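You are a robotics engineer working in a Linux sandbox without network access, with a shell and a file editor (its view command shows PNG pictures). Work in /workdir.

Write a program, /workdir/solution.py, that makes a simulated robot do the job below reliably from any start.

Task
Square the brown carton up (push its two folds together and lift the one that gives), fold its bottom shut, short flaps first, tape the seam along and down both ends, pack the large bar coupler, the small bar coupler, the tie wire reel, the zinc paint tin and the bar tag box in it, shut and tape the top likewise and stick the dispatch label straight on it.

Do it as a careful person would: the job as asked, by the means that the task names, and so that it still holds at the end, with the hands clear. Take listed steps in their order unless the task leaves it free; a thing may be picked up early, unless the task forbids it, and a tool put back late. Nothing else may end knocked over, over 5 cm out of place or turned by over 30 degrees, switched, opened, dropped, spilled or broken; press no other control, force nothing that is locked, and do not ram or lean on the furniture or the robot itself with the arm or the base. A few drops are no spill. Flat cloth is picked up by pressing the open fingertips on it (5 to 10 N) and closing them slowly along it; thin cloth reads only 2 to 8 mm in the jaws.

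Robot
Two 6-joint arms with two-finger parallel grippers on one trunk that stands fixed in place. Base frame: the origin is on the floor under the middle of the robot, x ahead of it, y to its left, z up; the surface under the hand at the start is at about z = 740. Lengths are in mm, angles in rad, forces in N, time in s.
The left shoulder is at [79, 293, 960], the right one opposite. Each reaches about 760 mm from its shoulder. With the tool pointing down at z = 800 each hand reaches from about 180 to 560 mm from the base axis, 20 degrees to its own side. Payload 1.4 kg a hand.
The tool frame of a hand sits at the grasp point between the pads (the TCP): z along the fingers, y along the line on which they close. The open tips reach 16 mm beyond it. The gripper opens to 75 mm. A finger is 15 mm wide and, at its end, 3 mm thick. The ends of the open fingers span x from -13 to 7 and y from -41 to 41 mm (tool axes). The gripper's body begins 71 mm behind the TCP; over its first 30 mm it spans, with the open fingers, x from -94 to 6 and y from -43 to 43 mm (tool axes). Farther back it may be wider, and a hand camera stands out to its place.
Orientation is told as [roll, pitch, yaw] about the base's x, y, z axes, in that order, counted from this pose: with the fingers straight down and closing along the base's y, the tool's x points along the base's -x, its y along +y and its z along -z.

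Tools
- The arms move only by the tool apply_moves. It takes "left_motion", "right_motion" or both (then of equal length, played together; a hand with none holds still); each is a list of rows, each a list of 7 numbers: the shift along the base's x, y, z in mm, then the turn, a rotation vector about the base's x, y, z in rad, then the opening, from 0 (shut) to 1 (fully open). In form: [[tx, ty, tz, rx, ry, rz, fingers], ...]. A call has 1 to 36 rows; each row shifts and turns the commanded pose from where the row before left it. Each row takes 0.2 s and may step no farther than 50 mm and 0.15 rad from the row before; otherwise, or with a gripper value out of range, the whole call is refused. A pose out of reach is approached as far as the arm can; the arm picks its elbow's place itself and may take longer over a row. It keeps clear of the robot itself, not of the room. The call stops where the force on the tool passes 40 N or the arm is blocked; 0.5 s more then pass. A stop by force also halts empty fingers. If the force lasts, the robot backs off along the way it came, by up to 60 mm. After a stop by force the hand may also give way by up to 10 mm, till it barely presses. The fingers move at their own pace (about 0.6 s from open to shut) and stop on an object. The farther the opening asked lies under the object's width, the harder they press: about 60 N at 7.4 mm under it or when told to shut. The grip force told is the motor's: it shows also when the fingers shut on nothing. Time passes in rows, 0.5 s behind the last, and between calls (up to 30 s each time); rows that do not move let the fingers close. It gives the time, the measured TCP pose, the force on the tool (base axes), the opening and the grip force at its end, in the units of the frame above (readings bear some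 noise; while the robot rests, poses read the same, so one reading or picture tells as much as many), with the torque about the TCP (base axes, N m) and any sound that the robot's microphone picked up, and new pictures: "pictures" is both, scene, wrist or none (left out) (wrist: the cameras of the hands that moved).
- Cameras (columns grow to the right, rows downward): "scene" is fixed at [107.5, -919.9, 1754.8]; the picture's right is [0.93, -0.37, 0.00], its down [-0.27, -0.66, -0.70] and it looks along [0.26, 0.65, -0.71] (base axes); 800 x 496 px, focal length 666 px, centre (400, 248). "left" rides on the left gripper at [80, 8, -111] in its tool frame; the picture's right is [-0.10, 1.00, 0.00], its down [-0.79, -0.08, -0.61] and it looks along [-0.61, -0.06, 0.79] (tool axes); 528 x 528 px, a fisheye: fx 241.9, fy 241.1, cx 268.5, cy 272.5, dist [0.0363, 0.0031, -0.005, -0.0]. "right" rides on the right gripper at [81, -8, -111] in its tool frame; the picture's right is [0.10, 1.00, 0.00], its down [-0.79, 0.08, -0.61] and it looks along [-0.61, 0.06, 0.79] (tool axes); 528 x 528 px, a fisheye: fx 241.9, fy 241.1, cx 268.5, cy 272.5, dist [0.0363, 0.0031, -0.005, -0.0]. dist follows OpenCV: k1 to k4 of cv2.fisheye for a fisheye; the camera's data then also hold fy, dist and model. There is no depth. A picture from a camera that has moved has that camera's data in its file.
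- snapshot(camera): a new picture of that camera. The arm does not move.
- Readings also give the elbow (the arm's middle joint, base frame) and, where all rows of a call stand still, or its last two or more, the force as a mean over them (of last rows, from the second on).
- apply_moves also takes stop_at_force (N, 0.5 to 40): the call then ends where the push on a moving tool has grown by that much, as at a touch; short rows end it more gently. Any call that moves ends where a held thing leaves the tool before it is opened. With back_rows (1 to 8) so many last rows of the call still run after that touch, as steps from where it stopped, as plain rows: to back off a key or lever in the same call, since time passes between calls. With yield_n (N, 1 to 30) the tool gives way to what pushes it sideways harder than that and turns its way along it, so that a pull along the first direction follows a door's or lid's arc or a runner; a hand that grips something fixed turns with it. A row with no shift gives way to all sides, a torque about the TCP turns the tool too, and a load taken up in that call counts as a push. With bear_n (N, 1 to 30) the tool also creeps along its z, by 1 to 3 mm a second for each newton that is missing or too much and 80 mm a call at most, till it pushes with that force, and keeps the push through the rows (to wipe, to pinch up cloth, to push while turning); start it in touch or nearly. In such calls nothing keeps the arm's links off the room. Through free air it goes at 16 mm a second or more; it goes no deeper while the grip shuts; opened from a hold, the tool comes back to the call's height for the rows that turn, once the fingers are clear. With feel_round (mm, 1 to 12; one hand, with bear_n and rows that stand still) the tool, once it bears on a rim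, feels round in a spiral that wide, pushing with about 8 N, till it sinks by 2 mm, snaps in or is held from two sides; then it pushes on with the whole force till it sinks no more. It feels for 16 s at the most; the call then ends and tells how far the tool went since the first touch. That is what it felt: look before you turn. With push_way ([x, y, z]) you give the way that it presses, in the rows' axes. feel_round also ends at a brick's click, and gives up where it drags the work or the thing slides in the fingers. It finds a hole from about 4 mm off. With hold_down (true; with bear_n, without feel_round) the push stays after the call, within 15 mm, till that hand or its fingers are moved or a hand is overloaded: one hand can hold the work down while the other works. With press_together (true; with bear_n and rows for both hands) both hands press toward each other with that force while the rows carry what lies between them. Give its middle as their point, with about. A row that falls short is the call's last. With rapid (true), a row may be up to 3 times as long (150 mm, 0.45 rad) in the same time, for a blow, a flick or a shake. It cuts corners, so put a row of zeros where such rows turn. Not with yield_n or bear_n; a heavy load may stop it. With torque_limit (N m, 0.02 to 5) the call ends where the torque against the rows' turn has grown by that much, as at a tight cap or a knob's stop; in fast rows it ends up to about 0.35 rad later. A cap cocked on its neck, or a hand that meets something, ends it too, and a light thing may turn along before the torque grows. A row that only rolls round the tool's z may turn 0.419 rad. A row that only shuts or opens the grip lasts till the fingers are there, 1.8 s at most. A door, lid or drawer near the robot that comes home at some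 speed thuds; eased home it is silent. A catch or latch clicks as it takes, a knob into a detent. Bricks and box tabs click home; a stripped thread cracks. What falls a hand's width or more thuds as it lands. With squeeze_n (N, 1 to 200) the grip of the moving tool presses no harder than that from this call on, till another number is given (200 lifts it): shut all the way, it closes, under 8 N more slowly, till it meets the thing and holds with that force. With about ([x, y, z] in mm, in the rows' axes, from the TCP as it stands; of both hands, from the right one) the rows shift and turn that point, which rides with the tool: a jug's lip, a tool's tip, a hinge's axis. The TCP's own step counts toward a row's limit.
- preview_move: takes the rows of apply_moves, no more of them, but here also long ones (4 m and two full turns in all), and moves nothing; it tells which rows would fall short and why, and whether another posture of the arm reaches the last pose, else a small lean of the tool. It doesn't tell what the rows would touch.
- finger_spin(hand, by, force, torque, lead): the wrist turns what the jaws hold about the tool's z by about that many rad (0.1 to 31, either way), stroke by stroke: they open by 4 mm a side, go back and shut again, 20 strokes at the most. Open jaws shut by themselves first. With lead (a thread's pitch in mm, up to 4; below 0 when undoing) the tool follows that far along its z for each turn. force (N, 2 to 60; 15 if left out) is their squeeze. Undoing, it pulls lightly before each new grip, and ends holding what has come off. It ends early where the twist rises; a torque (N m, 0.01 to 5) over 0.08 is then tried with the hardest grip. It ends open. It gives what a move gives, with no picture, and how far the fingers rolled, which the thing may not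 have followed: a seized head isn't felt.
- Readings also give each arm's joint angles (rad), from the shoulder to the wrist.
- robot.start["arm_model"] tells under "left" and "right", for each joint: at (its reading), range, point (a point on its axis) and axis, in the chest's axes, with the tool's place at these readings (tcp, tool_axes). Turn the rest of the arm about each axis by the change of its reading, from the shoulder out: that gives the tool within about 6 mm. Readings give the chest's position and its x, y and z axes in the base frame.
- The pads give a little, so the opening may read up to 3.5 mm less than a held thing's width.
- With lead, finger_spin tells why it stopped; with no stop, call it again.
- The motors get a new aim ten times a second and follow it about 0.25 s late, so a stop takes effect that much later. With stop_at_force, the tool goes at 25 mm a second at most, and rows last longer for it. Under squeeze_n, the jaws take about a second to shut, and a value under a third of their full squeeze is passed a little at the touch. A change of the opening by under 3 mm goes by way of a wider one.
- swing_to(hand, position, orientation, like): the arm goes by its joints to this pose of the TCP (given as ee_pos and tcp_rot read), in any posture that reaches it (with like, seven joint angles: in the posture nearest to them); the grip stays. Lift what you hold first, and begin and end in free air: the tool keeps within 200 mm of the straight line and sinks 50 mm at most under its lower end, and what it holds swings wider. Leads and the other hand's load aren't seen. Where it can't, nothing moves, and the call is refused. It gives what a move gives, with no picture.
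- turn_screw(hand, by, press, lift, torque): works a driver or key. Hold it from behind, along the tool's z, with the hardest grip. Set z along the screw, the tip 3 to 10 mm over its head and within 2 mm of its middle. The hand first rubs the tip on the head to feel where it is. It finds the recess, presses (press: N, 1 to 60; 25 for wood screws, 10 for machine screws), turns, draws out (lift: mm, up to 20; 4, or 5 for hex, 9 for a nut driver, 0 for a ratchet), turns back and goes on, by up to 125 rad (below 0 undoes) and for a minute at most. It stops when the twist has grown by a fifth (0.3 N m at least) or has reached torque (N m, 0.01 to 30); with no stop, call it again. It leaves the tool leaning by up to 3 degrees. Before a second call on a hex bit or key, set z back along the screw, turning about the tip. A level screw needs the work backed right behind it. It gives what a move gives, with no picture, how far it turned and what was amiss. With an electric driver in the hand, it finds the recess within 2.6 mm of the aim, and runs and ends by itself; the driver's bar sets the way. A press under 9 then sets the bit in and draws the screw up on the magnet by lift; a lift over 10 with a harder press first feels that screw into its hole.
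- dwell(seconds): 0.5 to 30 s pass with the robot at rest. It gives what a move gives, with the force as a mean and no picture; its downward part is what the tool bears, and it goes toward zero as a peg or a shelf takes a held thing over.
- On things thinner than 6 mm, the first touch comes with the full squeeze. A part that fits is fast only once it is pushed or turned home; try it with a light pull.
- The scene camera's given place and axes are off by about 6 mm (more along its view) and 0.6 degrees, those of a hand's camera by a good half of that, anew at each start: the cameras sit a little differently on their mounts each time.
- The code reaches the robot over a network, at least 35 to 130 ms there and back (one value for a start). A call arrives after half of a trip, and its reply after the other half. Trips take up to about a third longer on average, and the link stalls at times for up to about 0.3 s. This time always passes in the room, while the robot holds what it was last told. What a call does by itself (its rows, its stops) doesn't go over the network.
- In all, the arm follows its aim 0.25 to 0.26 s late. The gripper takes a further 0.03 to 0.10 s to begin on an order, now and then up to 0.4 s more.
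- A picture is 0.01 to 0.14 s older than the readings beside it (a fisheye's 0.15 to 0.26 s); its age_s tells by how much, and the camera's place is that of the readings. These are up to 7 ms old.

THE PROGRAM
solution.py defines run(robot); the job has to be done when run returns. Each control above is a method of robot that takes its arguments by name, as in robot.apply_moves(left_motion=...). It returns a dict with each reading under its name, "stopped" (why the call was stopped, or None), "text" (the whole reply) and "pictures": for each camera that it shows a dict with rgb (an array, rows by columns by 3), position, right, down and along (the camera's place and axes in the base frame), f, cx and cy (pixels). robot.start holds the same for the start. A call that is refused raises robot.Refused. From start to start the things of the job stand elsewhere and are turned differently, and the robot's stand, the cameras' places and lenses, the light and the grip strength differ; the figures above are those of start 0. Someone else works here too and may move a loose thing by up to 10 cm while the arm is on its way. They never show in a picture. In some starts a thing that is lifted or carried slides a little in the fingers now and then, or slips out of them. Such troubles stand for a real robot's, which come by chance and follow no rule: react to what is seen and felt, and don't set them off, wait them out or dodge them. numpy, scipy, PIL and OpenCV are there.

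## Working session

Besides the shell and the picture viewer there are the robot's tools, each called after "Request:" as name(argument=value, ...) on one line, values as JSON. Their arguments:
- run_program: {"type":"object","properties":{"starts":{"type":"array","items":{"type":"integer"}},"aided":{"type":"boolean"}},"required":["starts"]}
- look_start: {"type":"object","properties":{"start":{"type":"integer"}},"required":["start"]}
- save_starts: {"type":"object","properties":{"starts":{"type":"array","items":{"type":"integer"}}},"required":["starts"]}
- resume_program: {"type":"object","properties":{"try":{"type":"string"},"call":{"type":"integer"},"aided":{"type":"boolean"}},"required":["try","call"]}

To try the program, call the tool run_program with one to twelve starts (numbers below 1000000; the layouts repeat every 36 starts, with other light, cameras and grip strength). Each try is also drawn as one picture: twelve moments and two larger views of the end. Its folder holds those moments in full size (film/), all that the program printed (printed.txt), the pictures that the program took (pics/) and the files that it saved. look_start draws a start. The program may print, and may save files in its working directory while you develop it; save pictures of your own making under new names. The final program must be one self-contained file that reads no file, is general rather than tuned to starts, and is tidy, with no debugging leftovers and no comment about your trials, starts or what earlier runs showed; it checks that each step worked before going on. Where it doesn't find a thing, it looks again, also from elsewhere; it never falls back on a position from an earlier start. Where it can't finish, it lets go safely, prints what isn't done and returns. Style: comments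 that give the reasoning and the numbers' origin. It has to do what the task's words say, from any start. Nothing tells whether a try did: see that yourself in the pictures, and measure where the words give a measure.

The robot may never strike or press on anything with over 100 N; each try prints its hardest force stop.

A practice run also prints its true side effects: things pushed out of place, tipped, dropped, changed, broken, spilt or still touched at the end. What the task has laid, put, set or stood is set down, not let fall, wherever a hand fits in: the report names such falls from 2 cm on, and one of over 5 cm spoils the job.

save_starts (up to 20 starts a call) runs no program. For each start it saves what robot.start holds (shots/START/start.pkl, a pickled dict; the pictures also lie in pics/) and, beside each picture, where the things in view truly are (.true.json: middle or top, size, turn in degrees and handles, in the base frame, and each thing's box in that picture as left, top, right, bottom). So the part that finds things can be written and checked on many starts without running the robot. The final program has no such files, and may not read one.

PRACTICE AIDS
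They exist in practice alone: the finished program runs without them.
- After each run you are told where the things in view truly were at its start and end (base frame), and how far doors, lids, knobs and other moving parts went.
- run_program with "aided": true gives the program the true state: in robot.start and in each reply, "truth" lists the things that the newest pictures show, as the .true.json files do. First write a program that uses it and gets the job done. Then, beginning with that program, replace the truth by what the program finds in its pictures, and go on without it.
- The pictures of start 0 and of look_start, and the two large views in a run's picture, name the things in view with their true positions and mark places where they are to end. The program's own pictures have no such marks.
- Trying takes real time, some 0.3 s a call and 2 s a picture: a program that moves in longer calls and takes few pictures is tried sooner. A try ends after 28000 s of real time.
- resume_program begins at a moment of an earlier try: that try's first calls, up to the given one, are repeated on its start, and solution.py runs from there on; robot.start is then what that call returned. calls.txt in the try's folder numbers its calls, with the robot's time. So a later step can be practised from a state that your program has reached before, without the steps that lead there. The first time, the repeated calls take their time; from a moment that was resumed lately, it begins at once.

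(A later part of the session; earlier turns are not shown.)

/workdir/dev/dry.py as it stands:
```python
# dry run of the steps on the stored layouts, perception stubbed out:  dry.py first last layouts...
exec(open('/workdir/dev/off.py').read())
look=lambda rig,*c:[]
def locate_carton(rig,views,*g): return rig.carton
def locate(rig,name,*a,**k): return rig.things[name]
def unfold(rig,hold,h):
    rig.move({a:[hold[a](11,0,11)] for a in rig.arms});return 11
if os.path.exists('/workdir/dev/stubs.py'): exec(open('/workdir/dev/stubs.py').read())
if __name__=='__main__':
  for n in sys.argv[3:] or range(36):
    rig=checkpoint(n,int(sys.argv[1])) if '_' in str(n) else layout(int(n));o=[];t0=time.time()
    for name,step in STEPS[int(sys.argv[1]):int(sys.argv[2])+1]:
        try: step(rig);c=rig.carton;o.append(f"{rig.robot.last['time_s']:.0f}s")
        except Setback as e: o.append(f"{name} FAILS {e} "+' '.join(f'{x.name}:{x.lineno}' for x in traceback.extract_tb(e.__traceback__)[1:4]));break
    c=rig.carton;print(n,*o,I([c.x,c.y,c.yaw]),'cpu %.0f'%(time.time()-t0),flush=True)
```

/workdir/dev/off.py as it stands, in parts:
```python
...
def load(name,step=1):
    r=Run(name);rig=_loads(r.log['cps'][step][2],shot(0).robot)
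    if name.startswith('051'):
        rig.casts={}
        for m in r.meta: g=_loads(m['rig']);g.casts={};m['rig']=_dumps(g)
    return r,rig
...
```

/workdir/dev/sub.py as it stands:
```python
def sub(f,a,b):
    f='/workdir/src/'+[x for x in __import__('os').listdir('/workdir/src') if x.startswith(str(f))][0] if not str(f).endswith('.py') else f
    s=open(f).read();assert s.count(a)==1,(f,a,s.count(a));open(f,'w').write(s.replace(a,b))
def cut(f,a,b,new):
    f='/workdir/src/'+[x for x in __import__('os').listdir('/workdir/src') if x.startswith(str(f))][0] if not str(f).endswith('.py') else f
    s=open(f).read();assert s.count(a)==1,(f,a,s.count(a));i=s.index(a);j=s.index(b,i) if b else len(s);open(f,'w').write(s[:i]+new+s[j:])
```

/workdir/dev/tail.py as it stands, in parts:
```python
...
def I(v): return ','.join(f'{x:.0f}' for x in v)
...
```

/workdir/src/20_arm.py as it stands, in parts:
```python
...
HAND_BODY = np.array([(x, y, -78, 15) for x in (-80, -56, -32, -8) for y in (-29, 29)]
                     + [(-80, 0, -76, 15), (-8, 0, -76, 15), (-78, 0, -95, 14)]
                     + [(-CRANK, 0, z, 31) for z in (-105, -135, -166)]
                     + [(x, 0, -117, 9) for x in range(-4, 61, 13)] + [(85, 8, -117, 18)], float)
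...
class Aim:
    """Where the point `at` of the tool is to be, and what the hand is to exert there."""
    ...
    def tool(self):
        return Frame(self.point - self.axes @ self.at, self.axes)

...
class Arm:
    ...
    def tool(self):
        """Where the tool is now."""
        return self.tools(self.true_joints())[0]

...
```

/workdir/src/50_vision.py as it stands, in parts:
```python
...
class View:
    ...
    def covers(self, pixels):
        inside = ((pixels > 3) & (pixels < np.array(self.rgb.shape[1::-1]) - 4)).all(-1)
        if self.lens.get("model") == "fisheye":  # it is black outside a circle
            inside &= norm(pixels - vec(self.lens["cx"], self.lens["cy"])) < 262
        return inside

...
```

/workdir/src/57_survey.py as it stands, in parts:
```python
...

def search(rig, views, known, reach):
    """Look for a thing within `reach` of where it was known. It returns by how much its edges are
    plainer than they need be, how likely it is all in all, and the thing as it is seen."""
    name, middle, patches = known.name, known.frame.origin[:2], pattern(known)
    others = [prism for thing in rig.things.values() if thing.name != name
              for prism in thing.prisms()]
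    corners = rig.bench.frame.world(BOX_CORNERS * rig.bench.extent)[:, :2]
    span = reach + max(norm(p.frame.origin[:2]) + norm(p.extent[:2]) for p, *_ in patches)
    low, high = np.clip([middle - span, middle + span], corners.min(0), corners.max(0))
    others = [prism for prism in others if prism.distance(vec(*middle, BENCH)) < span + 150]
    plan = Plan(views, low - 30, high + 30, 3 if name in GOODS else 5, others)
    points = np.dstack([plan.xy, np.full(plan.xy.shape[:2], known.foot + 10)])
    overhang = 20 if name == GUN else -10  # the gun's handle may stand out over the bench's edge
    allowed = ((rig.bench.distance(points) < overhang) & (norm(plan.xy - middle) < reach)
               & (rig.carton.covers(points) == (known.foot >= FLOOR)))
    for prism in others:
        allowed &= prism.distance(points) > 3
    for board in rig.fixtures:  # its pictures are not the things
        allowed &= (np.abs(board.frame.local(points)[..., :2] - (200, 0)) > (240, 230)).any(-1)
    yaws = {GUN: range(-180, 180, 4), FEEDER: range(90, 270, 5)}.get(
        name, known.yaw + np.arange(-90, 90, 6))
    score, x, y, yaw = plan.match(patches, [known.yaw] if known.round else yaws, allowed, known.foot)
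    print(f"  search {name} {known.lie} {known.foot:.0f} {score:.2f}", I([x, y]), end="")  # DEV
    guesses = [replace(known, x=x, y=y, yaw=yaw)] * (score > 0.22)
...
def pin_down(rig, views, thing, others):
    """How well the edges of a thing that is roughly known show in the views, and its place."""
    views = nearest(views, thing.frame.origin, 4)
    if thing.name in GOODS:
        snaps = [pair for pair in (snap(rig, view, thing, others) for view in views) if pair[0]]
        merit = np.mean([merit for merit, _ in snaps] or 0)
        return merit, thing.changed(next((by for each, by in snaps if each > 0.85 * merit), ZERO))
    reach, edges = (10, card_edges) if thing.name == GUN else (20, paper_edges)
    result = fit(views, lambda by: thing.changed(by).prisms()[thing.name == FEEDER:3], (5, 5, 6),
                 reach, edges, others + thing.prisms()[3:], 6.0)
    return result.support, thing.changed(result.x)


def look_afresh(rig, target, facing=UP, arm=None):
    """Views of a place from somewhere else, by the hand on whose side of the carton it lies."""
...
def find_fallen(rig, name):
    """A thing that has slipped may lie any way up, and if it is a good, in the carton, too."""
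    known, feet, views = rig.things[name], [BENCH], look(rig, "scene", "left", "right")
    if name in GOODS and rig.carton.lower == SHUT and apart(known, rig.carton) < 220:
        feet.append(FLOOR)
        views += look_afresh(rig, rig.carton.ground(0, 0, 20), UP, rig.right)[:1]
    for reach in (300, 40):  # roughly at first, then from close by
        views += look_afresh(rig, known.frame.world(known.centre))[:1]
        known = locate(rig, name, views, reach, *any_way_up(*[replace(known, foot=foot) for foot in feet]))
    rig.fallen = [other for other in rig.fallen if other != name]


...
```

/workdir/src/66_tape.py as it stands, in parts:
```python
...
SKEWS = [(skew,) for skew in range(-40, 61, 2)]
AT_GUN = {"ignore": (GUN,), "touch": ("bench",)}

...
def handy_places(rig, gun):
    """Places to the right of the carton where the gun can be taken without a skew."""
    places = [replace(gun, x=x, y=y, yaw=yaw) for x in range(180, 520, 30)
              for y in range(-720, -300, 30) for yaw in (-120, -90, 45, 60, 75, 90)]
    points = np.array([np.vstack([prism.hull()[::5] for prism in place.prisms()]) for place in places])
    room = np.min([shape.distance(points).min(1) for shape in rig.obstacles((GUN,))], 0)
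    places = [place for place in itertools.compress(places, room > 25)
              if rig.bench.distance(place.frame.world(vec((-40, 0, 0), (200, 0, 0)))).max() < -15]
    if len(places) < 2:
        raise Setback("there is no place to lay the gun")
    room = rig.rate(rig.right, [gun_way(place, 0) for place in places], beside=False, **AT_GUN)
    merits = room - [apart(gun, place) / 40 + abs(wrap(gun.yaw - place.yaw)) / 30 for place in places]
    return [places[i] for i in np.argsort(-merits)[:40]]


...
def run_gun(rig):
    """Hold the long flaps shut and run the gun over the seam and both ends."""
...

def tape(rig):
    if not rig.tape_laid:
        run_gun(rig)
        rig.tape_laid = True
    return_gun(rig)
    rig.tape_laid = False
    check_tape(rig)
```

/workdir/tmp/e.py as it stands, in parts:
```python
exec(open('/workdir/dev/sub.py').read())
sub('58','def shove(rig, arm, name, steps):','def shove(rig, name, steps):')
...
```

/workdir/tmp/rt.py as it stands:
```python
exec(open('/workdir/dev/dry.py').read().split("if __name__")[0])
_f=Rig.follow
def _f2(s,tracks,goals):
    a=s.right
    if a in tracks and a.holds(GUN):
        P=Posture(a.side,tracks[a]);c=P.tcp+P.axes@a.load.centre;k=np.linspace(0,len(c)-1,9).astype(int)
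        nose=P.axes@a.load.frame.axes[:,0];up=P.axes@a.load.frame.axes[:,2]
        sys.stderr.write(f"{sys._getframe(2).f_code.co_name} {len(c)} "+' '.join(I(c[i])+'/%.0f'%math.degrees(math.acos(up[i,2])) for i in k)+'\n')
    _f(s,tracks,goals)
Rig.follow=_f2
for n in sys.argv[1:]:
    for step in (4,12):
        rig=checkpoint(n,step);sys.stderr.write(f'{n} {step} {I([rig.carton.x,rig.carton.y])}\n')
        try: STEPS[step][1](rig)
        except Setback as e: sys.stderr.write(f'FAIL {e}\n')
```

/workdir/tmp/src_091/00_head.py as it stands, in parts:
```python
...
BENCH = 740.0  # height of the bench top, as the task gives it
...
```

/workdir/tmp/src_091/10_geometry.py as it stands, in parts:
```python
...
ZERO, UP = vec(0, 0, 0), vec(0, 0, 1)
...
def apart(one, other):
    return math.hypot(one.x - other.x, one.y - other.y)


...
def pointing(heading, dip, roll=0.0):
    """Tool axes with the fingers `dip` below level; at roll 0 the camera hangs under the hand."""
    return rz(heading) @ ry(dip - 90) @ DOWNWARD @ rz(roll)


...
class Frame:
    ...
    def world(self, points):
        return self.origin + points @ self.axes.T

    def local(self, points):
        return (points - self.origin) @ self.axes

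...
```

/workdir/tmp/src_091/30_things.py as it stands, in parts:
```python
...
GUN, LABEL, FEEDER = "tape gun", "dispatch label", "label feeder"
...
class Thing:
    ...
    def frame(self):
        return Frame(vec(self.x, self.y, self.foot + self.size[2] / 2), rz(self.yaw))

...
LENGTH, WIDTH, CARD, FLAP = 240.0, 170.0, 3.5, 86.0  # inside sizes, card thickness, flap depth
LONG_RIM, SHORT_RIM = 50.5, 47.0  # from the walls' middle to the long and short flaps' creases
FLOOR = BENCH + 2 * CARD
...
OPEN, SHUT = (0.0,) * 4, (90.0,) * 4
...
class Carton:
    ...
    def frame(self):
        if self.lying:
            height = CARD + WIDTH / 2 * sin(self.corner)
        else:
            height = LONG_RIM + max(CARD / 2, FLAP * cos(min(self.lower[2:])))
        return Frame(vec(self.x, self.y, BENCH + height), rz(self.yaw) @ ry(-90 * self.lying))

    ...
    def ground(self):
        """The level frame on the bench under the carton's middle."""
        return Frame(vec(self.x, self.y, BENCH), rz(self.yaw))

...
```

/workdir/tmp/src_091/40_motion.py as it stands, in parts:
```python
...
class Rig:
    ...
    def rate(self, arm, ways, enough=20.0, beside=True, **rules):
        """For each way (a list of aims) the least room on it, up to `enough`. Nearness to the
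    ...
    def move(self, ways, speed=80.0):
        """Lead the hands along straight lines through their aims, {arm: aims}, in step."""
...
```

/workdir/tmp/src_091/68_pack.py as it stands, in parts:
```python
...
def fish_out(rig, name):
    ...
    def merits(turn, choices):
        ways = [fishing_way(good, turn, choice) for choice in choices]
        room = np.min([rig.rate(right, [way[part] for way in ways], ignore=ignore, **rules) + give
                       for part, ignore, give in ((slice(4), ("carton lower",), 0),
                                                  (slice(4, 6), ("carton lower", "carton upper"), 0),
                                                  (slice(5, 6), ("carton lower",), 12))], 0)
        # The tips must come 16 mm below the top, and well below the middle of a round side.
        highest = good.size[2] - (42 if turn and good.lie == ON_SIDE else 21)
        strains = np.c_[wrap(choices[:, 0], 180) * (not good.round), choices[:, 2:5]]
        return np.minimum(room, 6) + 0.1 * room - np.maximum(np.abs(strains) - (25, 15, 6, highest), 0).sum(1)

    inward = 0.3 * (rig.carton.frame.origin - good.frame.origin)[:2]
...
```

```bash
cd /workdir && cp -r src tmp/src_092 && python3 - <<'E'
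exec(open('/workdir/dev/sub.py').read())
sub(66,'''def tape(rig):
    if not rig.tape_laid:
        run_gun(rig)
        rig.tape_laid = True
''','''def carry_back(rig):
    """Carry the gun low and nearly flat over the carton's top. The shorter way leads round behind
    the carton, where no hand could pick it up again."""
    carton, right = rig.carton, rig.right
    way = [Aim(carton.frame(0, along, LONG_RIM + high), pointing(carton.yaw + heading, dip, roll),
               at=right.load.centre)
           for along, high, heading, dip, roll in ((190, 115, 15, 30, -75), (100, 75, 20, 62, -90),
                                                   (-90, 65, 5, 76, -90), (-330, 65, -15, 76, -90))]
    print("  carry back", I(rig.rate(right, [[aim] for aim in way])))  # DEV
    if rig.rate(right, [way])[0] > 3:
        rig.move({right: way}, 120)


def tape(rig):
    if not rig.tape_laid:
        run_gun(rig)
        rig.tape_laid = True
        carry_back(rig)
''')
sub(66,'''AT_GUN = {"ignore": (GUN,), "touch": ("bench",)}''','''AT_GUN = {"ignore": (GUN,), "touch": ("bench", "carton upper")}''')
sub(66,'''    places = [replace(gun, x=x, y=y, yaw=yaw) for x in range(180, 520, 30)''','''    places = [replace(gun, x=x, y=y, yaw=yaw, foot=BENCH) for x in range(180, 520, 30)''')
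sub(57,'''               & (rig.carton.covers(points) == (known.foot >= FLOOR)))
''','''               & ((rig.carton.covers(points) == (known.foot >= FLOOR)) | on_top(known)))
''')
sub(57,'''def search(rig, views, known, reach):''','''def on_top(thing):
    return thing.name == GUN and thing.foot > FLOOR


def search(rig, views, known, reach):''')
sub(57,'''    reach, edges = (10, card_edges) if thing.name == GUN else (20, paper_edges)
''','''    reach, edges = {GUN: (10, any_edges if on_top(thing) else card_edges), FEEDER: (20, paper_edges)}[thing.name]
''')
sub(57,'''    """A thing that has slipped may lie any way up, and if it is a good, in the carton, too."""''','''    """A thing that has slipped may lie any way up: on the bench, in the carton or on top of it."""''')
sub(57,'''        views += look_afresh(rig, rig.carton.ground(0, 0, 20), UP, rig.right)[:1]
''','''        views += look_afresh(rig, rig.carton.ground(0, 0, 20), UP, rig.right)[:1]
    if name == GUN and rig.carton.upper == SHUT and apart(known, rig.carton) < 320:
        feet.append(rig.carton.frame(0, 0, LONG_RIM + CARD / 2)[2])
''')
sub(68,'''                                                  (slice(5, 6), ("carton lower",), 12))], 0)
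''','''                                                  (slice(5, 6), ("carton lower",), 12))], 0)
        # A flap does not give way to what comes down on its edge, as the camera's rod might.
        body = np.array([way[-1].tool.world(HAND_BODY[:, :3]) for way in ways])
        low = rig.carton.frame.local(body)[..., 2] - HAND_BODY[:, 3] < LONG_RIM + FLAP + 3
        room -= 20 * (low & ~rig.carton.covers(body)).any(1)
''')
E
sed -i 's/^Rig.follow=_f2/Rig.follow=_f2;_cb=carry_back\ndef carry_back(rig):\n    so=sys.stdout;sys.stdout=sys.stderr;t=rig.robot.last["time_s"];_cb(rig);print("  rows",(rig.robot.last["time_s"]-t-.6)\/.2\/\/1);sys.stdout=so/' tmp/rt.py
(python3 tmp/rt.py 091_start52 092_start57 2>tmp/o1 >/dev/null & python3 tmp/rt.py 092_start49 092_start53 2>tmp/o2 >/dev/null; wait); cat tmp/o1 tmp/o2 | grep -v "^move_gun\|^run_gun"
```

```text
091_start52 4 425,-136
  carry back 20,20,20,20
  rows 33.0
lay_gun 47 436,-468,986/13 406,-478,965/12 380,-473,940/10 370,-456,918/8 381,-437,897/6 405,-429,880/5 444,-435,858/3 486,-465,834/1 516,-510,809/1
091_start52 12 448,-139
  carry back 20,20,20,20
  rows 33.0
lay_gun 48 482,-469,901/13 446,-484,887/12 410,-482,871/10 391,-465,859/8 392,-445,849/6 414,-433,841/4 449,-438,832/3 487,-466,821/1 516,-510,809/1
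092_start57 4 432,-137
  carry back 20,20,20,20
  rows 33.0
lay_gun 53 456,-466,991/14 417,-481,967/12 383,-474,940/10 373,-457,921/8 387,-438,900/7 418,-436,883/5 463,-459,862/3 498,-503,841/2 517,-572,816/0
092_start57 12 454,-134
  carry back 20,20,20,20
  rows 33.0
lay_gun 53 482,-464,908/14 438,-481,891/12 399,-476,874/10 384,-459,863/8 394,-440,854/7 422,-438,847/5 465,-461,838/3 498,-506,829/2 515,-575,816/0
092_start49 4 434,-139
  carry back 20,20,20,20
  rows 33.0
lay_gun 50 450,-479,991/15 418,-492,998/19 388,-479,997/21 378,-455,999/23 389,-430,1005/24 448,-383,1008/25 532,-332,1015/24 576,-376,903/10 596,-425,806/1
092_start49 12 458,-133
  carry back 20,20,20,20
  rows 33.0
lay_gun 52 483,-468,898/13 452,-475,893/15 434,-463,886/18 437,-437,880/21 463,-423,909/27 467,-346,927/16 488,-335,921/6 519,-368,868/3 596,-426,806/1
092_start53 4 443,-140
  carry back 20,20,20,20
  rows 33.0
lay_gun 51 472,-471,986/14 429,-486,963/13 396,-481,942/12 381,-464,923/12 390,-443,903/11 417,-437,889/10 451,-420,857/5 482,-417,817/2 524,-474,809/0
092_start53 12 459,-137
  carry back 20,20,20,20
  rows 33.0
lay_gun 51 490,-467,902/14 444,-481,895/13 409,-476,889/13 392,-458,885/13 400,-436,883/13 425,-425,880/12 458,-421,864/8 492,-440,847/4 525,-476,809/0
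```

```bash
cd /workdir; ls; ls src dev; wc -l src/*.py; ls runs | tail -20
```

```text
dev
pics
runs
shots
solution.py
src
start0
tmp
dev:
b.py
cal1.py
cal2.py
cal3.py
cam.py
crop.py
drv.py
dry.py
dryall.sh
drypack.py
flaps.py
gun.py
gunback.py
kin.py
last.sh
lay.py
lay2.py
lay3.py
mk.py
mk.sh
mont.py
o
off.py
p1.py
p10.py
p11.py
p12.py
p13.py
p14.py
p15.py
p16.py
p17.py
p18.py
p19.py
p2.py
p20.py
p21.py
p22.py
p23.py
p24.py
p25.py
p3.py
p4.py
p5.py
p6.py
p7.py
p8.py
p9.py
pic.py
pp.py
s
sh.py
stress.py
stubs.py
sub.py
tail.py
tapelen.py
top.py
tr.py
tt.py
v
x_drop.py
x_truth.py

src:
00_head.py
10_geometry.py
20_arm.py
30_things.py
40_motion.py
50_vision.py
55_calibrate.py
57_survey.py
58_handle.py
60_square.py
62_turn.py
64_flaps.py
66_tape.py
68_pack.py
70_label.py
90_run.py
    32 src/00_head.py
    89 src/10_geometry.py
   242 src/20_arm.py
   202 src/30_things.py
   415 src/40_motion.py
   355 src/50_vision.py
   144 src/55_calibrate.py
   260 src/57_survey.py
   112 src/58_handle.py
   177 src/60_square.py
   157 src/62_turn.py
   148 src/64_flaps.py
   388 src/66_tape.py
   310 src/68_pack.py
   161 src/70_label.py
   109 src/90_run.py
  3301 total
091_start42
091_start43
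091_start44
091_start45
091_start46
091_start47
091_start52
091_start54
092_start48
092_start49
092_start50
092_start51
092_start53
092_start55
092_start56
092_start57
092_start58
092_start59
092_start60
092_start61
```

```bash
cd /workdir; cat src/66_tape.py
```

```text
# ---------------------------------------------------------------------------------------------
# Taping
# ---------------------------------------------------------------------------------------------

# The gun is held across its handle, 50 mm ahead of its middle, with the tool's x to the nose.
GUN_IN_HAND = Frame(vec(-50, 0, -7), rx(180))
# The roller's way, counted from the middle of the seam: the corners begin and end, the tape ends.
CORNER_RADIUS = ROLLER_RADIUS + 6
CORNER_IN = LENGTH / 2 + CARD - 6
CORNER_OUT = CORNER_IN + CORNER_RADIUS * math.pi / 2
TAPE_END = CORNER_OUT + 39  # nearly half way down, where the tape from the other mouth ends
HOLD_DOWN = 16.0  # pressed on the bench with this, the carton does not slide away from the roller


def on_seam(carton, held, way, slope, push=0.0, off=0.0):
    """The gun's roller so far along its way from right to left. At a `slope` of 90 degrees the
    gun's nose points down, at 0 to the right."""
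    level = np.clip(way, -CORNER_IN, CORNER_IN)
    bend = np.clip((way - level) / CORNER_RADIUS, -math.pi / 2, math.pi / 2)
    surface = carton.frame.child((0, level, LONG_RIM + CARD / 2 - 6), about(0, -bend))
    return Aim(surface(0, way - level - bend * CORNER_RADIUS, CORNER_RADIUS + off),
               carton.frame.axes @ pointing(0, 0, slope - 90) @ rx(180) @ held.axes.T,
               force=-push * surface.axes[:, 2], at=held.world(ROLLER))


def taping_way(carton, held):
    """Up the right end and on to the top, along the seam, down the left end, and away until the
    tape parts, 100 mm from where it sticks. It sticks from some 4 N on. The roller is lifted round
    the corners, where the long flaps' ends would catch it."""
    def high(*rows):
        return [on_seam(carton, held, *row) for row in rows]

    def low(*rows):
        """With the hand between the robot's beam below and the left arm above. At over 22
        degrees the blade would scrape the left wall."""
        rises = [880 - on_seam(carton, held, way, 0).point[2] for way, *_ in rows]
        return [on_seam(carton, held, way, np.clip(rise / 3, -12, 22), *rest)
                for rise, (way, *rest) in zip(rises, rows)]
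    top, side = CORNER_IN - 8, CORNER_OUT + 4
    last = TAPE_END + 7  # at this end no tail of tape lies ahead of the roller
    corner = [(top, 0), *[(way, 0, 5) for way in np.linspace(top + 5, side - 3, 6)], (side, 0, 4)]
    return (high((-TAPE_END, 106, 0, 40), (-TAPE_END, 106, 0, 6)),
            high((-TAPE_END, 106), (-TAPE_END, 106, 5), (-side + 3, 106, 5),
                 *[(-way, np.interp(way, (top, side), (95, 106)), 0, 5) for way, *_ in corner[::-1]]),
            high((-top, 95), (-top, 95, 5), (-70, 87, 5)),
            high((0, 50, 5), (50, 15, 5)) + low((top - 10, 5)),
            low((top + 2, 5), *corner),
            low((side,), (side, 6), (last, 6), (last,), (TAPE_END - 10, 0, 35)),
            high((CORNER_OUT + 15, 30, 0, 70), (CORNER_OUT - 6, 45, 0, 92)))


def on_both_flaps(carton, along, dip, angle, above=0.0):
    """The left hand's open fingertips on both long flaps, 68 mm from their creases."""
    across = FLAP / 2 * (sin(max(carton.upper[2], angle - 8)) - sin(max(carton.upper[3], angle - 8)))
    return Aim(carton.frame(across, along, LONG_RIM + 7 + 68 * cos(angle) + above),
               pointing(carton.yaw - 90, dip), min(WIDTH + CARD - 136 * sin(angle), FULL_GAP),
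               -np.interp(angle, (45, 85, 90), (0, 8, HOLD_DOWN)) * UP)


def shutting_way(carton, along, dip):
    return [on_both_flaps(carton, along, dip, 45, 40),
            *[on_both_flaps(carton, along, dip, angle) for angle in range(45, 91, 5)]]


def steadying_way(carton, across, along, heading, dip, roll):
    """The left fingertips press the carton on the bench, so that it does not give way."""
    aim = Aim(carton.frame(across, along, LONG_RIM + 5), pointing(heading, dip, roll))
    return [aim.shifted(30 * UP), aim, aim.but(force=-HOLD_DOWN * UP)]


def plan_steadying(rig, beside):
    """The arms cross here, and have but a few millimetres to spare."""
    carton = rig.carton

    def merits(choices):
        ways = [steadying_way(carton, *choice) for choice in choices]
        room = rig.rate(rig.left, [[*way, resisting(way[-1], beside[-1])] for way in ways],
                        touch=("carton",), beside=beside)
        across, along = np.abs(choices[:, 0]), choices[:, 1]
        return room - np.maximum.reduce([(across - along) / 12, across - 45, along - 45])

    choices = list(itertools.product((-30, 0, 30), (-20, 10, 40), range(-70, -19, 10),
                                     range(25, 66, 10), range(-60, 121, 30)))
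    merit, choice = rig.hunt(merits, choices, vec(10, 10, 5, 4, 12), np.geomspace(1.5, 0.3, 6), 100, 10)
    print("  steady", I([merit]), I(choice))  # DEV
    return steadying_way(carton, *choice)


def resisting(hold, roller):
    """The left hand takes up half of the roller's sideways push."""
    return hold.but(force=-HOLD_DOWN * UP - roller.force * (0.5, 0.5, 0))


def swung(gun, angle):
    """The gun after its handle has been pushed round. It turns about the far rim of its hub."""
    middle = gun.frame.world(LIES[gun.lie] @ vec(140, 26, 0))
    place = middle + rz(angle) @ (gun.frame.origin - middle)
    return replace(gun, x=place[0], y=place[1], yaw=gun.yaw + angle)


def gun_grip(gun):
    """When the gun lies on its back, its side plate covers the handle from 45 mm on."""
    return GUN_IN_HAND.child((23 * (gun.lie != FLAT), 0, 0))


def at_gun(gun, held, gap=48.0):
    return Aim(gun.frame(*GUN_CENTRE), gun.frame.axes @ held.axes.T, gap, at=held.world(GUN_CENTRE))


def gun_way(gun, skew):
    """The wrist cannot roll far enough to face the handle squarely. So the open fingers come
    down astride it at a `skew`, and swing it round by that much."""
    grip, spot = at_gun(swung(gun, skew), gun_grip(gun)), gun_grip(gun).local(ZERO)
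    astride = grip.shifted(gun.frame(*spot) - swung(gun, skew).frame(*spot)).but(gap=FULL_GAP)
    return [astride.shifted(70 * UP), astride.shifted(35 * UP), astride, grip, grip.shifted(45 * UP)]


SKEWS = [(skew,) for skew in range(-40, 61, 2)]
AT_GUN = {"ignore": (GUN,), "touch": ("bench", "carton upper")}


def locate_gun(rig, views):
    """The gun belongs where it was first seen from close by, or where someone else has put it."""
    known, gun = rig.things[GUN], locate(rig, GUN, views)
    if rig.gun_home is None or (at_home(rig, known) and apart(known, gun) > 35 and not rig.attempt):
        rig.gun_home = gun


def at_home(rig, gun):
    """Three quarters of what the task allows."""
    return (gun.lie == FLAT and apart(gun, rig.gun_home) < 38
            and abs(wrap(gun.yaw - rig.gun_home.yaw)) < 22)


def handy(rig, gun):
    """Whether the right hand can take the gun there in the grip for taping."""
    return rig.rate(rig.right, [gun_way(gun, *skew) for skew in SKEWS], beside=False, **AT_GUN).max() > 7


def handy_places(rig, gun):
    """Places to the right of the carton where the gun can be taken without a skew."""
    places = [replace(gun, x=x, y=y, yaw=yaw, foot=BENCH) for x in range(180, 520, 30)
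              for y in range(-720, -300, 30) for yaw in (-120, -90, 45, 60, 75, 90)]
    points = np.array([np.vstack([prism.hull()[::5] for prism in place.prisms()]) for place in places])
    room = np.min([shape.distance(points).min(1) for shape in rig.obstacles((GUN,))], 0)
    places = [place for place in itertools.compress(places, room > 25)
              if rig.bench.distance(place.frame.world(vec((-40, 0, 0), (200, 0, 0)))).max() < -15]
    if len(places) < 2:
        raise Setback("there is no place to lay the gun")
    room = rig.rate(rig.right, [gun_way(place, 0) for place in places], beside=False, **AT_GUN)
    merits = room - [apart(gun, place) / 40 + abs(wrap(gun.yaw - place.yaw)) / 30 for place in places]
    return [places[i] for i in np.argsort(-merits)[:40]]


def slanted(gun, spin, pitch):
    """A grip on the handle that does for carrying only. Spun round, the fingers have their broad
    side toward the roll, and must keep further from it."""
    axes = rz(spin) @ ry(pitch) @ rx(180)
    behind = gun_grip(gun).origin[0] + spin / 12 + abs(pitch) / 5
    return Frame(behind * axes[0] - vec(0, 0, 5), axes.T)


def move_gun(rig, places):
    """Take the gun by its handle at whatever slant the hand can, and lay it at one of the places."""
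    right = rig.right

    def way(held, *places):
        return [at_gun(place, held).shifted(z * UP) for place in places for z in (60, 35, 0)]

    def whole_way(_, grip, place):
        return way(slanted(gun, *grip), rig.things[GUN], place)

    def room(gun):
        return rig.rate(right, [way(slanted(gun, *grip), gun) for grip in grips], beside=False,
                        **AT_GUN).max() - 3

    if not right.load:
        gun, body = rig.things[GUN], HAND_BODY * vec(1, right.side, 1, 1)
        grips = [grip for grip in itertools.product((0, 180), range(-50, 51, 10))
                 if all((prism.distance(body[:, :3]) > body[:, 3] + 8).all()
                        for prism in gun.prisms(slanted(gun, *grip)))]
        free_up(rig, GUN, room)
        choices = list(itertools.product(grips, places))
        if len(places) == 1 and rig.rate(right, [whole_way(right, *choice) for choice in choices],
                                         **AT_GUN).max() < 3:  # no grip serves both ends
            move_gun(rig, handy_places(rig, places[0]))
        grip, _ = line_up(rig, partial(locate_gun, rig), whole_way, choices, [right],
                          lambda grip, place: (abs(grip[1]) + places.index(place)) / 8, **AT_GUN)[right]
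        print("  move gun", grip, len(grips))  # DEV
        aims = way(slanted(gun, *grip), rig.things[GUN])
        take(rig, right, GUN, SIZES[GUN][1], slanted(gun, *grip), aims[1:], aims[1])
    place, = rig.best(right, partial(way, right.load.frame), zip(places),
                      lambda place: places.index(place) / 8, least=-10, **AT_GUN)
    aims = way(right.load.frame, place)
    rig.travel({right: aims[1].but(gap=0)}, pace=0.5)
    put(rig, right, place, aims[1:], aims[:1])


def topple_gun(rig):
    """If the gun has landed upright, the hand could not lay it down. So it is pushed over by the
    top of its roll, toward its side plate; it goes after some 40 mm."""
    for _ in range(2):
        gun = rig.things[GUN]
        if gun.lie in (ON_ROLL, ON_ROLLER):
            shove(rig, GUN, {tuple(-60 * gun.prisms()[1].frame.axes[:2, 2]): 0})


def fetch_gun(rig):
    """Get the gun into the grip for taping, however it lies or is held."""
    right = rig.right

    def way(_, skew):
        return gun_way(rig.things[GUN], skew)

    if right.load and norm(turn_between(right.load.frame.axes, GUN_IN_HAND.axes)) > 0.17:
        move_gun(rig, handy_places(rig, right.load.thing))
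    if not right.load:
        topple_gun(rig)
        if not handy(rig, rig.things[GUN]):
            move_gun(rig, handy_places(rig, rig.things[GUN]))
        skew, = line_up(rig, partial(locate_gun, rig), way, SKEWS, [right], lambda skew: 2 * abs(skew),
                        least=4, **AT_GUN)[right]
        print("  gun", skew)  # DEV
        aims = way(right, skew)
        take(rig, right, GUN, SIZES[GUN][1], gun_grip(rig.things[GUN]), aims[1:-1], aims[-1])
    if right.load.thing.lie == ON_BACK:
        turn_gun_over(rig)


def turn_gun_over(rig):
    """The gun has been picked up from its back. The left hand takes the end of the handle, and
    rolls it over while the right hand lets go. At this place the gun hangs as steeply as both
    wrists allow, so that its weight does not twist it out of the fingers."""
    left, right = rig.arms
    gun, place = replace(right.load.thing, lie=FLAT), vec(305, 120, 972)
    grip = Aim(place, pointing(40, 0, -32), at=GUN_IN_HAND(50, 0, 0))
    ends = [Aim(place, pointing(-50, 58, roll), at=vec(-3, 0, 94)) for roll in (-90, 0, 90)]
    first = grip.but(at=right.load.frame(50, 0, 0))
    park(rig, left)
    rig.travel({right: first}, pace=0.6)
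    rig.travel({left: ends[0].back(50).but(gap=50)})
    rig.settle(left, right)
    rig.move({left: [ends[0].but(gap=50)]}, 45)
    peek("right", "left")  # DEV
    hand_on(rig, right, gun, Frame(vec(-3, 0, 44), ry(-90)))
    rig.move({left: ends[:1], right: [first.back(60).but(gap=50)]}, 45)
    rig.move({left: ends[1:], right: [grip.back(60).but(gap=50)]})
    rig.settle(left, right)
    peek("right", "left")  # DEV
    rig.move({right: [grip.but(gap=50)]}, 45)
    hand_on(rig, left, gun, GUN_IN_HAND)
    rig.move({right: [grip], left: [ends[-1].back(50).but(gap=50)]}, 45)


def hand_on(rig, giver, gun, held):
    taker = rig.other(giver)
    rig.grasp(taker, gun, SIZES[GUN][1], held)
    giver.load = None
    rig.move({giver: [giver.aim], taker: [taker.aim]})  # the weight passes over
    rig.grip(giver, 50)


def check_gun(rig):
    """See by its roll of tape how the gun lies in the hand: it may slide or tilt on the pads."""
    right, load = rig.right, rig.right.load

    def slid(x):
        return Frame(vec(x[0], 0, x[1]), ry(x[2])).child(load.frame.origin, load.frame.axes)
    result = fit([view.place(rig, loads_hide=False) for view in look(rig, "right")],
                 lambda x: load.thing.prisms(right.tool.child(slid(x).origin, slid(x).axes))[1:2],
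                 (12, 4, 3), 22, spacing=6)
    print("  in hand", result.x, result.support)  # DEV
    if result.support < 0.5:
        return_gun(rig)
        raise Setback("the gun has turned in the fingers")
    right.load = replace(load, frame=slid(result.x))


def lay_gun(rig, place):
    """Lay the gun down from the grip for taping, and with the open fingers swing it into place."""
    right = rig.right
    skew, = rig.best(right, partial(gun_way, place), SKEWS, lambda skew: 2 * abs(skew), **AT_GUN)
    above, _, astride, grip, lifted = gun_way(place, skew)
    laid = at_gun(swung(place, skew), right.load.frame)
    # The handle has play between the fingers, and the arm gives as it pushes.
    play = (np.clip(skew, -10, 10) + skew / 2) * place.frame.axes[:, 1]
    rig.travel({right: lifted.but(gap=0)}, pace=0.6)
    put(rig, right, place, [lifted, laid], [grip, astride.shifted(play).but(gap=grip.gap), astride, above])


def return_gun(rig):
    right, home = rig.right, rig.gun_home
    gun = rig.things.get(GUN)
    if right.load or (not at_home(rig, gun) and (gun.lie != FLAT or handy(rig, home))):
        fetch_gun(rig)
        lay_gun(rig, home if handy(rig, home) else handy_places(rig, home)[0])
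    if not at_home(rig, rig.things[GUN]):
        move_gun(rig, [home])
    gun = locate(rig, GUN, look(rig, "right", "scene"))
    print("  gun back", I([apart(gun, home), gun.yaw - home.yaw]))  # DEV
    if not at_home(rig, gun):
        raise Setback("the gun is not back in its place")


def roll(rig, aims):
    """Lead the roller through the aims while the left hand holds the carton."""
    left, right = rig.arms
    rig.move({right: aims, left: [resisting(left.aim, aim) for aim in aims]}, 30)
    if not aims[-1].force.any():
        rig.settle(right)
    if norm(right.lag) > 15:
        raise Setback("the roller has left its way")
    print("  roller", I(rig.carton.frame.local(right.tool(*right.aim.at))))  # DEV


def check_tape(rig):
    """Look for tape, which is twice as warm in colour as card, on the seam and both ends."""
    frame, views = rig.carton.frame, look(rig, "scene")
    for where, normal, spots in (
            ("right end", -frame.axes[:, 1], [(0, -LENGTH / 2 - CARD, z) for z in (22, 32, 42)]),
            ("left end", frame.axes[:, 1], [(0, LENGTH / 2 + CARD, z) for z in (22, 32, 42)]),
            ("seam", UP, [(x, y, LONG_RIM + 2) for x in (-8, 8) for y in range(-112, 113, 14)])):
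        spots = frame.world(np.array(spots))
        for _ in range(4):
            good = [view for view in views if view.sees(spots).all()
                    and (unit(view.frame.origin - spots) @ normal).min() > 0.3]
            if any((view.colours(view.project(spots)[None])[..., 0] > 0.76).all() for view in good):
                break
            views = look_afresh(rig, spots.mean(0), normal)
        else:
            raise Setback(f"there is no tape on the {where}")


def run_gun(rig):
    """Hold the long flaps shut and run the gun over the seam and both ends."""
    left, right = rig.arms
    crease_long_flaps(rig)
    if not right.load:
        put_right(rig, folding=False)
    fetch_gun(rig)
    rig.travel({right: taping_way(rig.carton, right.load.frame)[0][0]}, pace=0.6)
    chosen = line_up(rig, partial(locate_carton, rig),
                     lambda _, *choice: shutting_way(rig.carton, *choice), FLATTENING_CHOICES, [left],
                     flattening_cost, ignore=("carton",))[left]
    print("  shut", chosen)  # DEV
    check_gun(rig)
    rig.move({left: shutting_way(rig.carton, *chosen)[:1]})
    rig.settle(left, within=2.5)
    rig.maybe = rig.carton, replace(rig.carton, upper=SHUT)
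    rig.move({left: shutting_way(rig.carton, *chosen)}, 50)
    carton = rig.note(rig.maybe[1])
    *first, middle, corner, end, away = taping_way(carton, right.load.frame)
    steady = plan_steadying(rig, [*corner[::2], end[-1], *end[1:3]])
    for part in first:
        roll(rig, part)
    rig.move({left: [left.aim.eased(), left.aim.eased().shifted(60 * UP)]})
    rig.travel({left: PARKED["left"]})
    rig.move({right: middle}, 45)
    rig.travel({left: steady[0]}, berth=12)
    rig.move({left: steady}, 50)
    for part in (corner, end):
        roll(rig, part)
    rig.move({left: steady[::-1]})
    rig.travel({left: PARKED["left"]}, berth=12)
    rig.move({right: away}, 60)


def carry_back(rig):
    """Carry the gun low and nearly flat over the carton's top. The shorter way leads round behind
    the carton, where no hand could pick it up again."""
    carton, right = rig.carton, rig.right
    way = [Aim(carton.frame(0, along, LONG_RIM + high), pointing(carton.yaw + heading, dip, roll),
               at=right.load.centre)
           for along, high, heading, dip, roll in ((190, 115, 15, 30, -75), (100, 75, 20, 62, -90),
                                                   (-90, 65, 5, 76, -90), (-330, 65, -15, 76, -90))]
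    print("  carry back", I(rig.rate(right, [[aim] for aim in way])))  # DEV
    if rig.rate(right, [way])[0] > 3:
        rig.move({right: way}, 120)


def tape(rig):
    if not rig.tape_laid:
        run_gun(rig)
        rig.tape_laid = True
        carry_back(rig)
    return_gun(rig)
    rig.tape_laid = False
    check_tape(rig)
```

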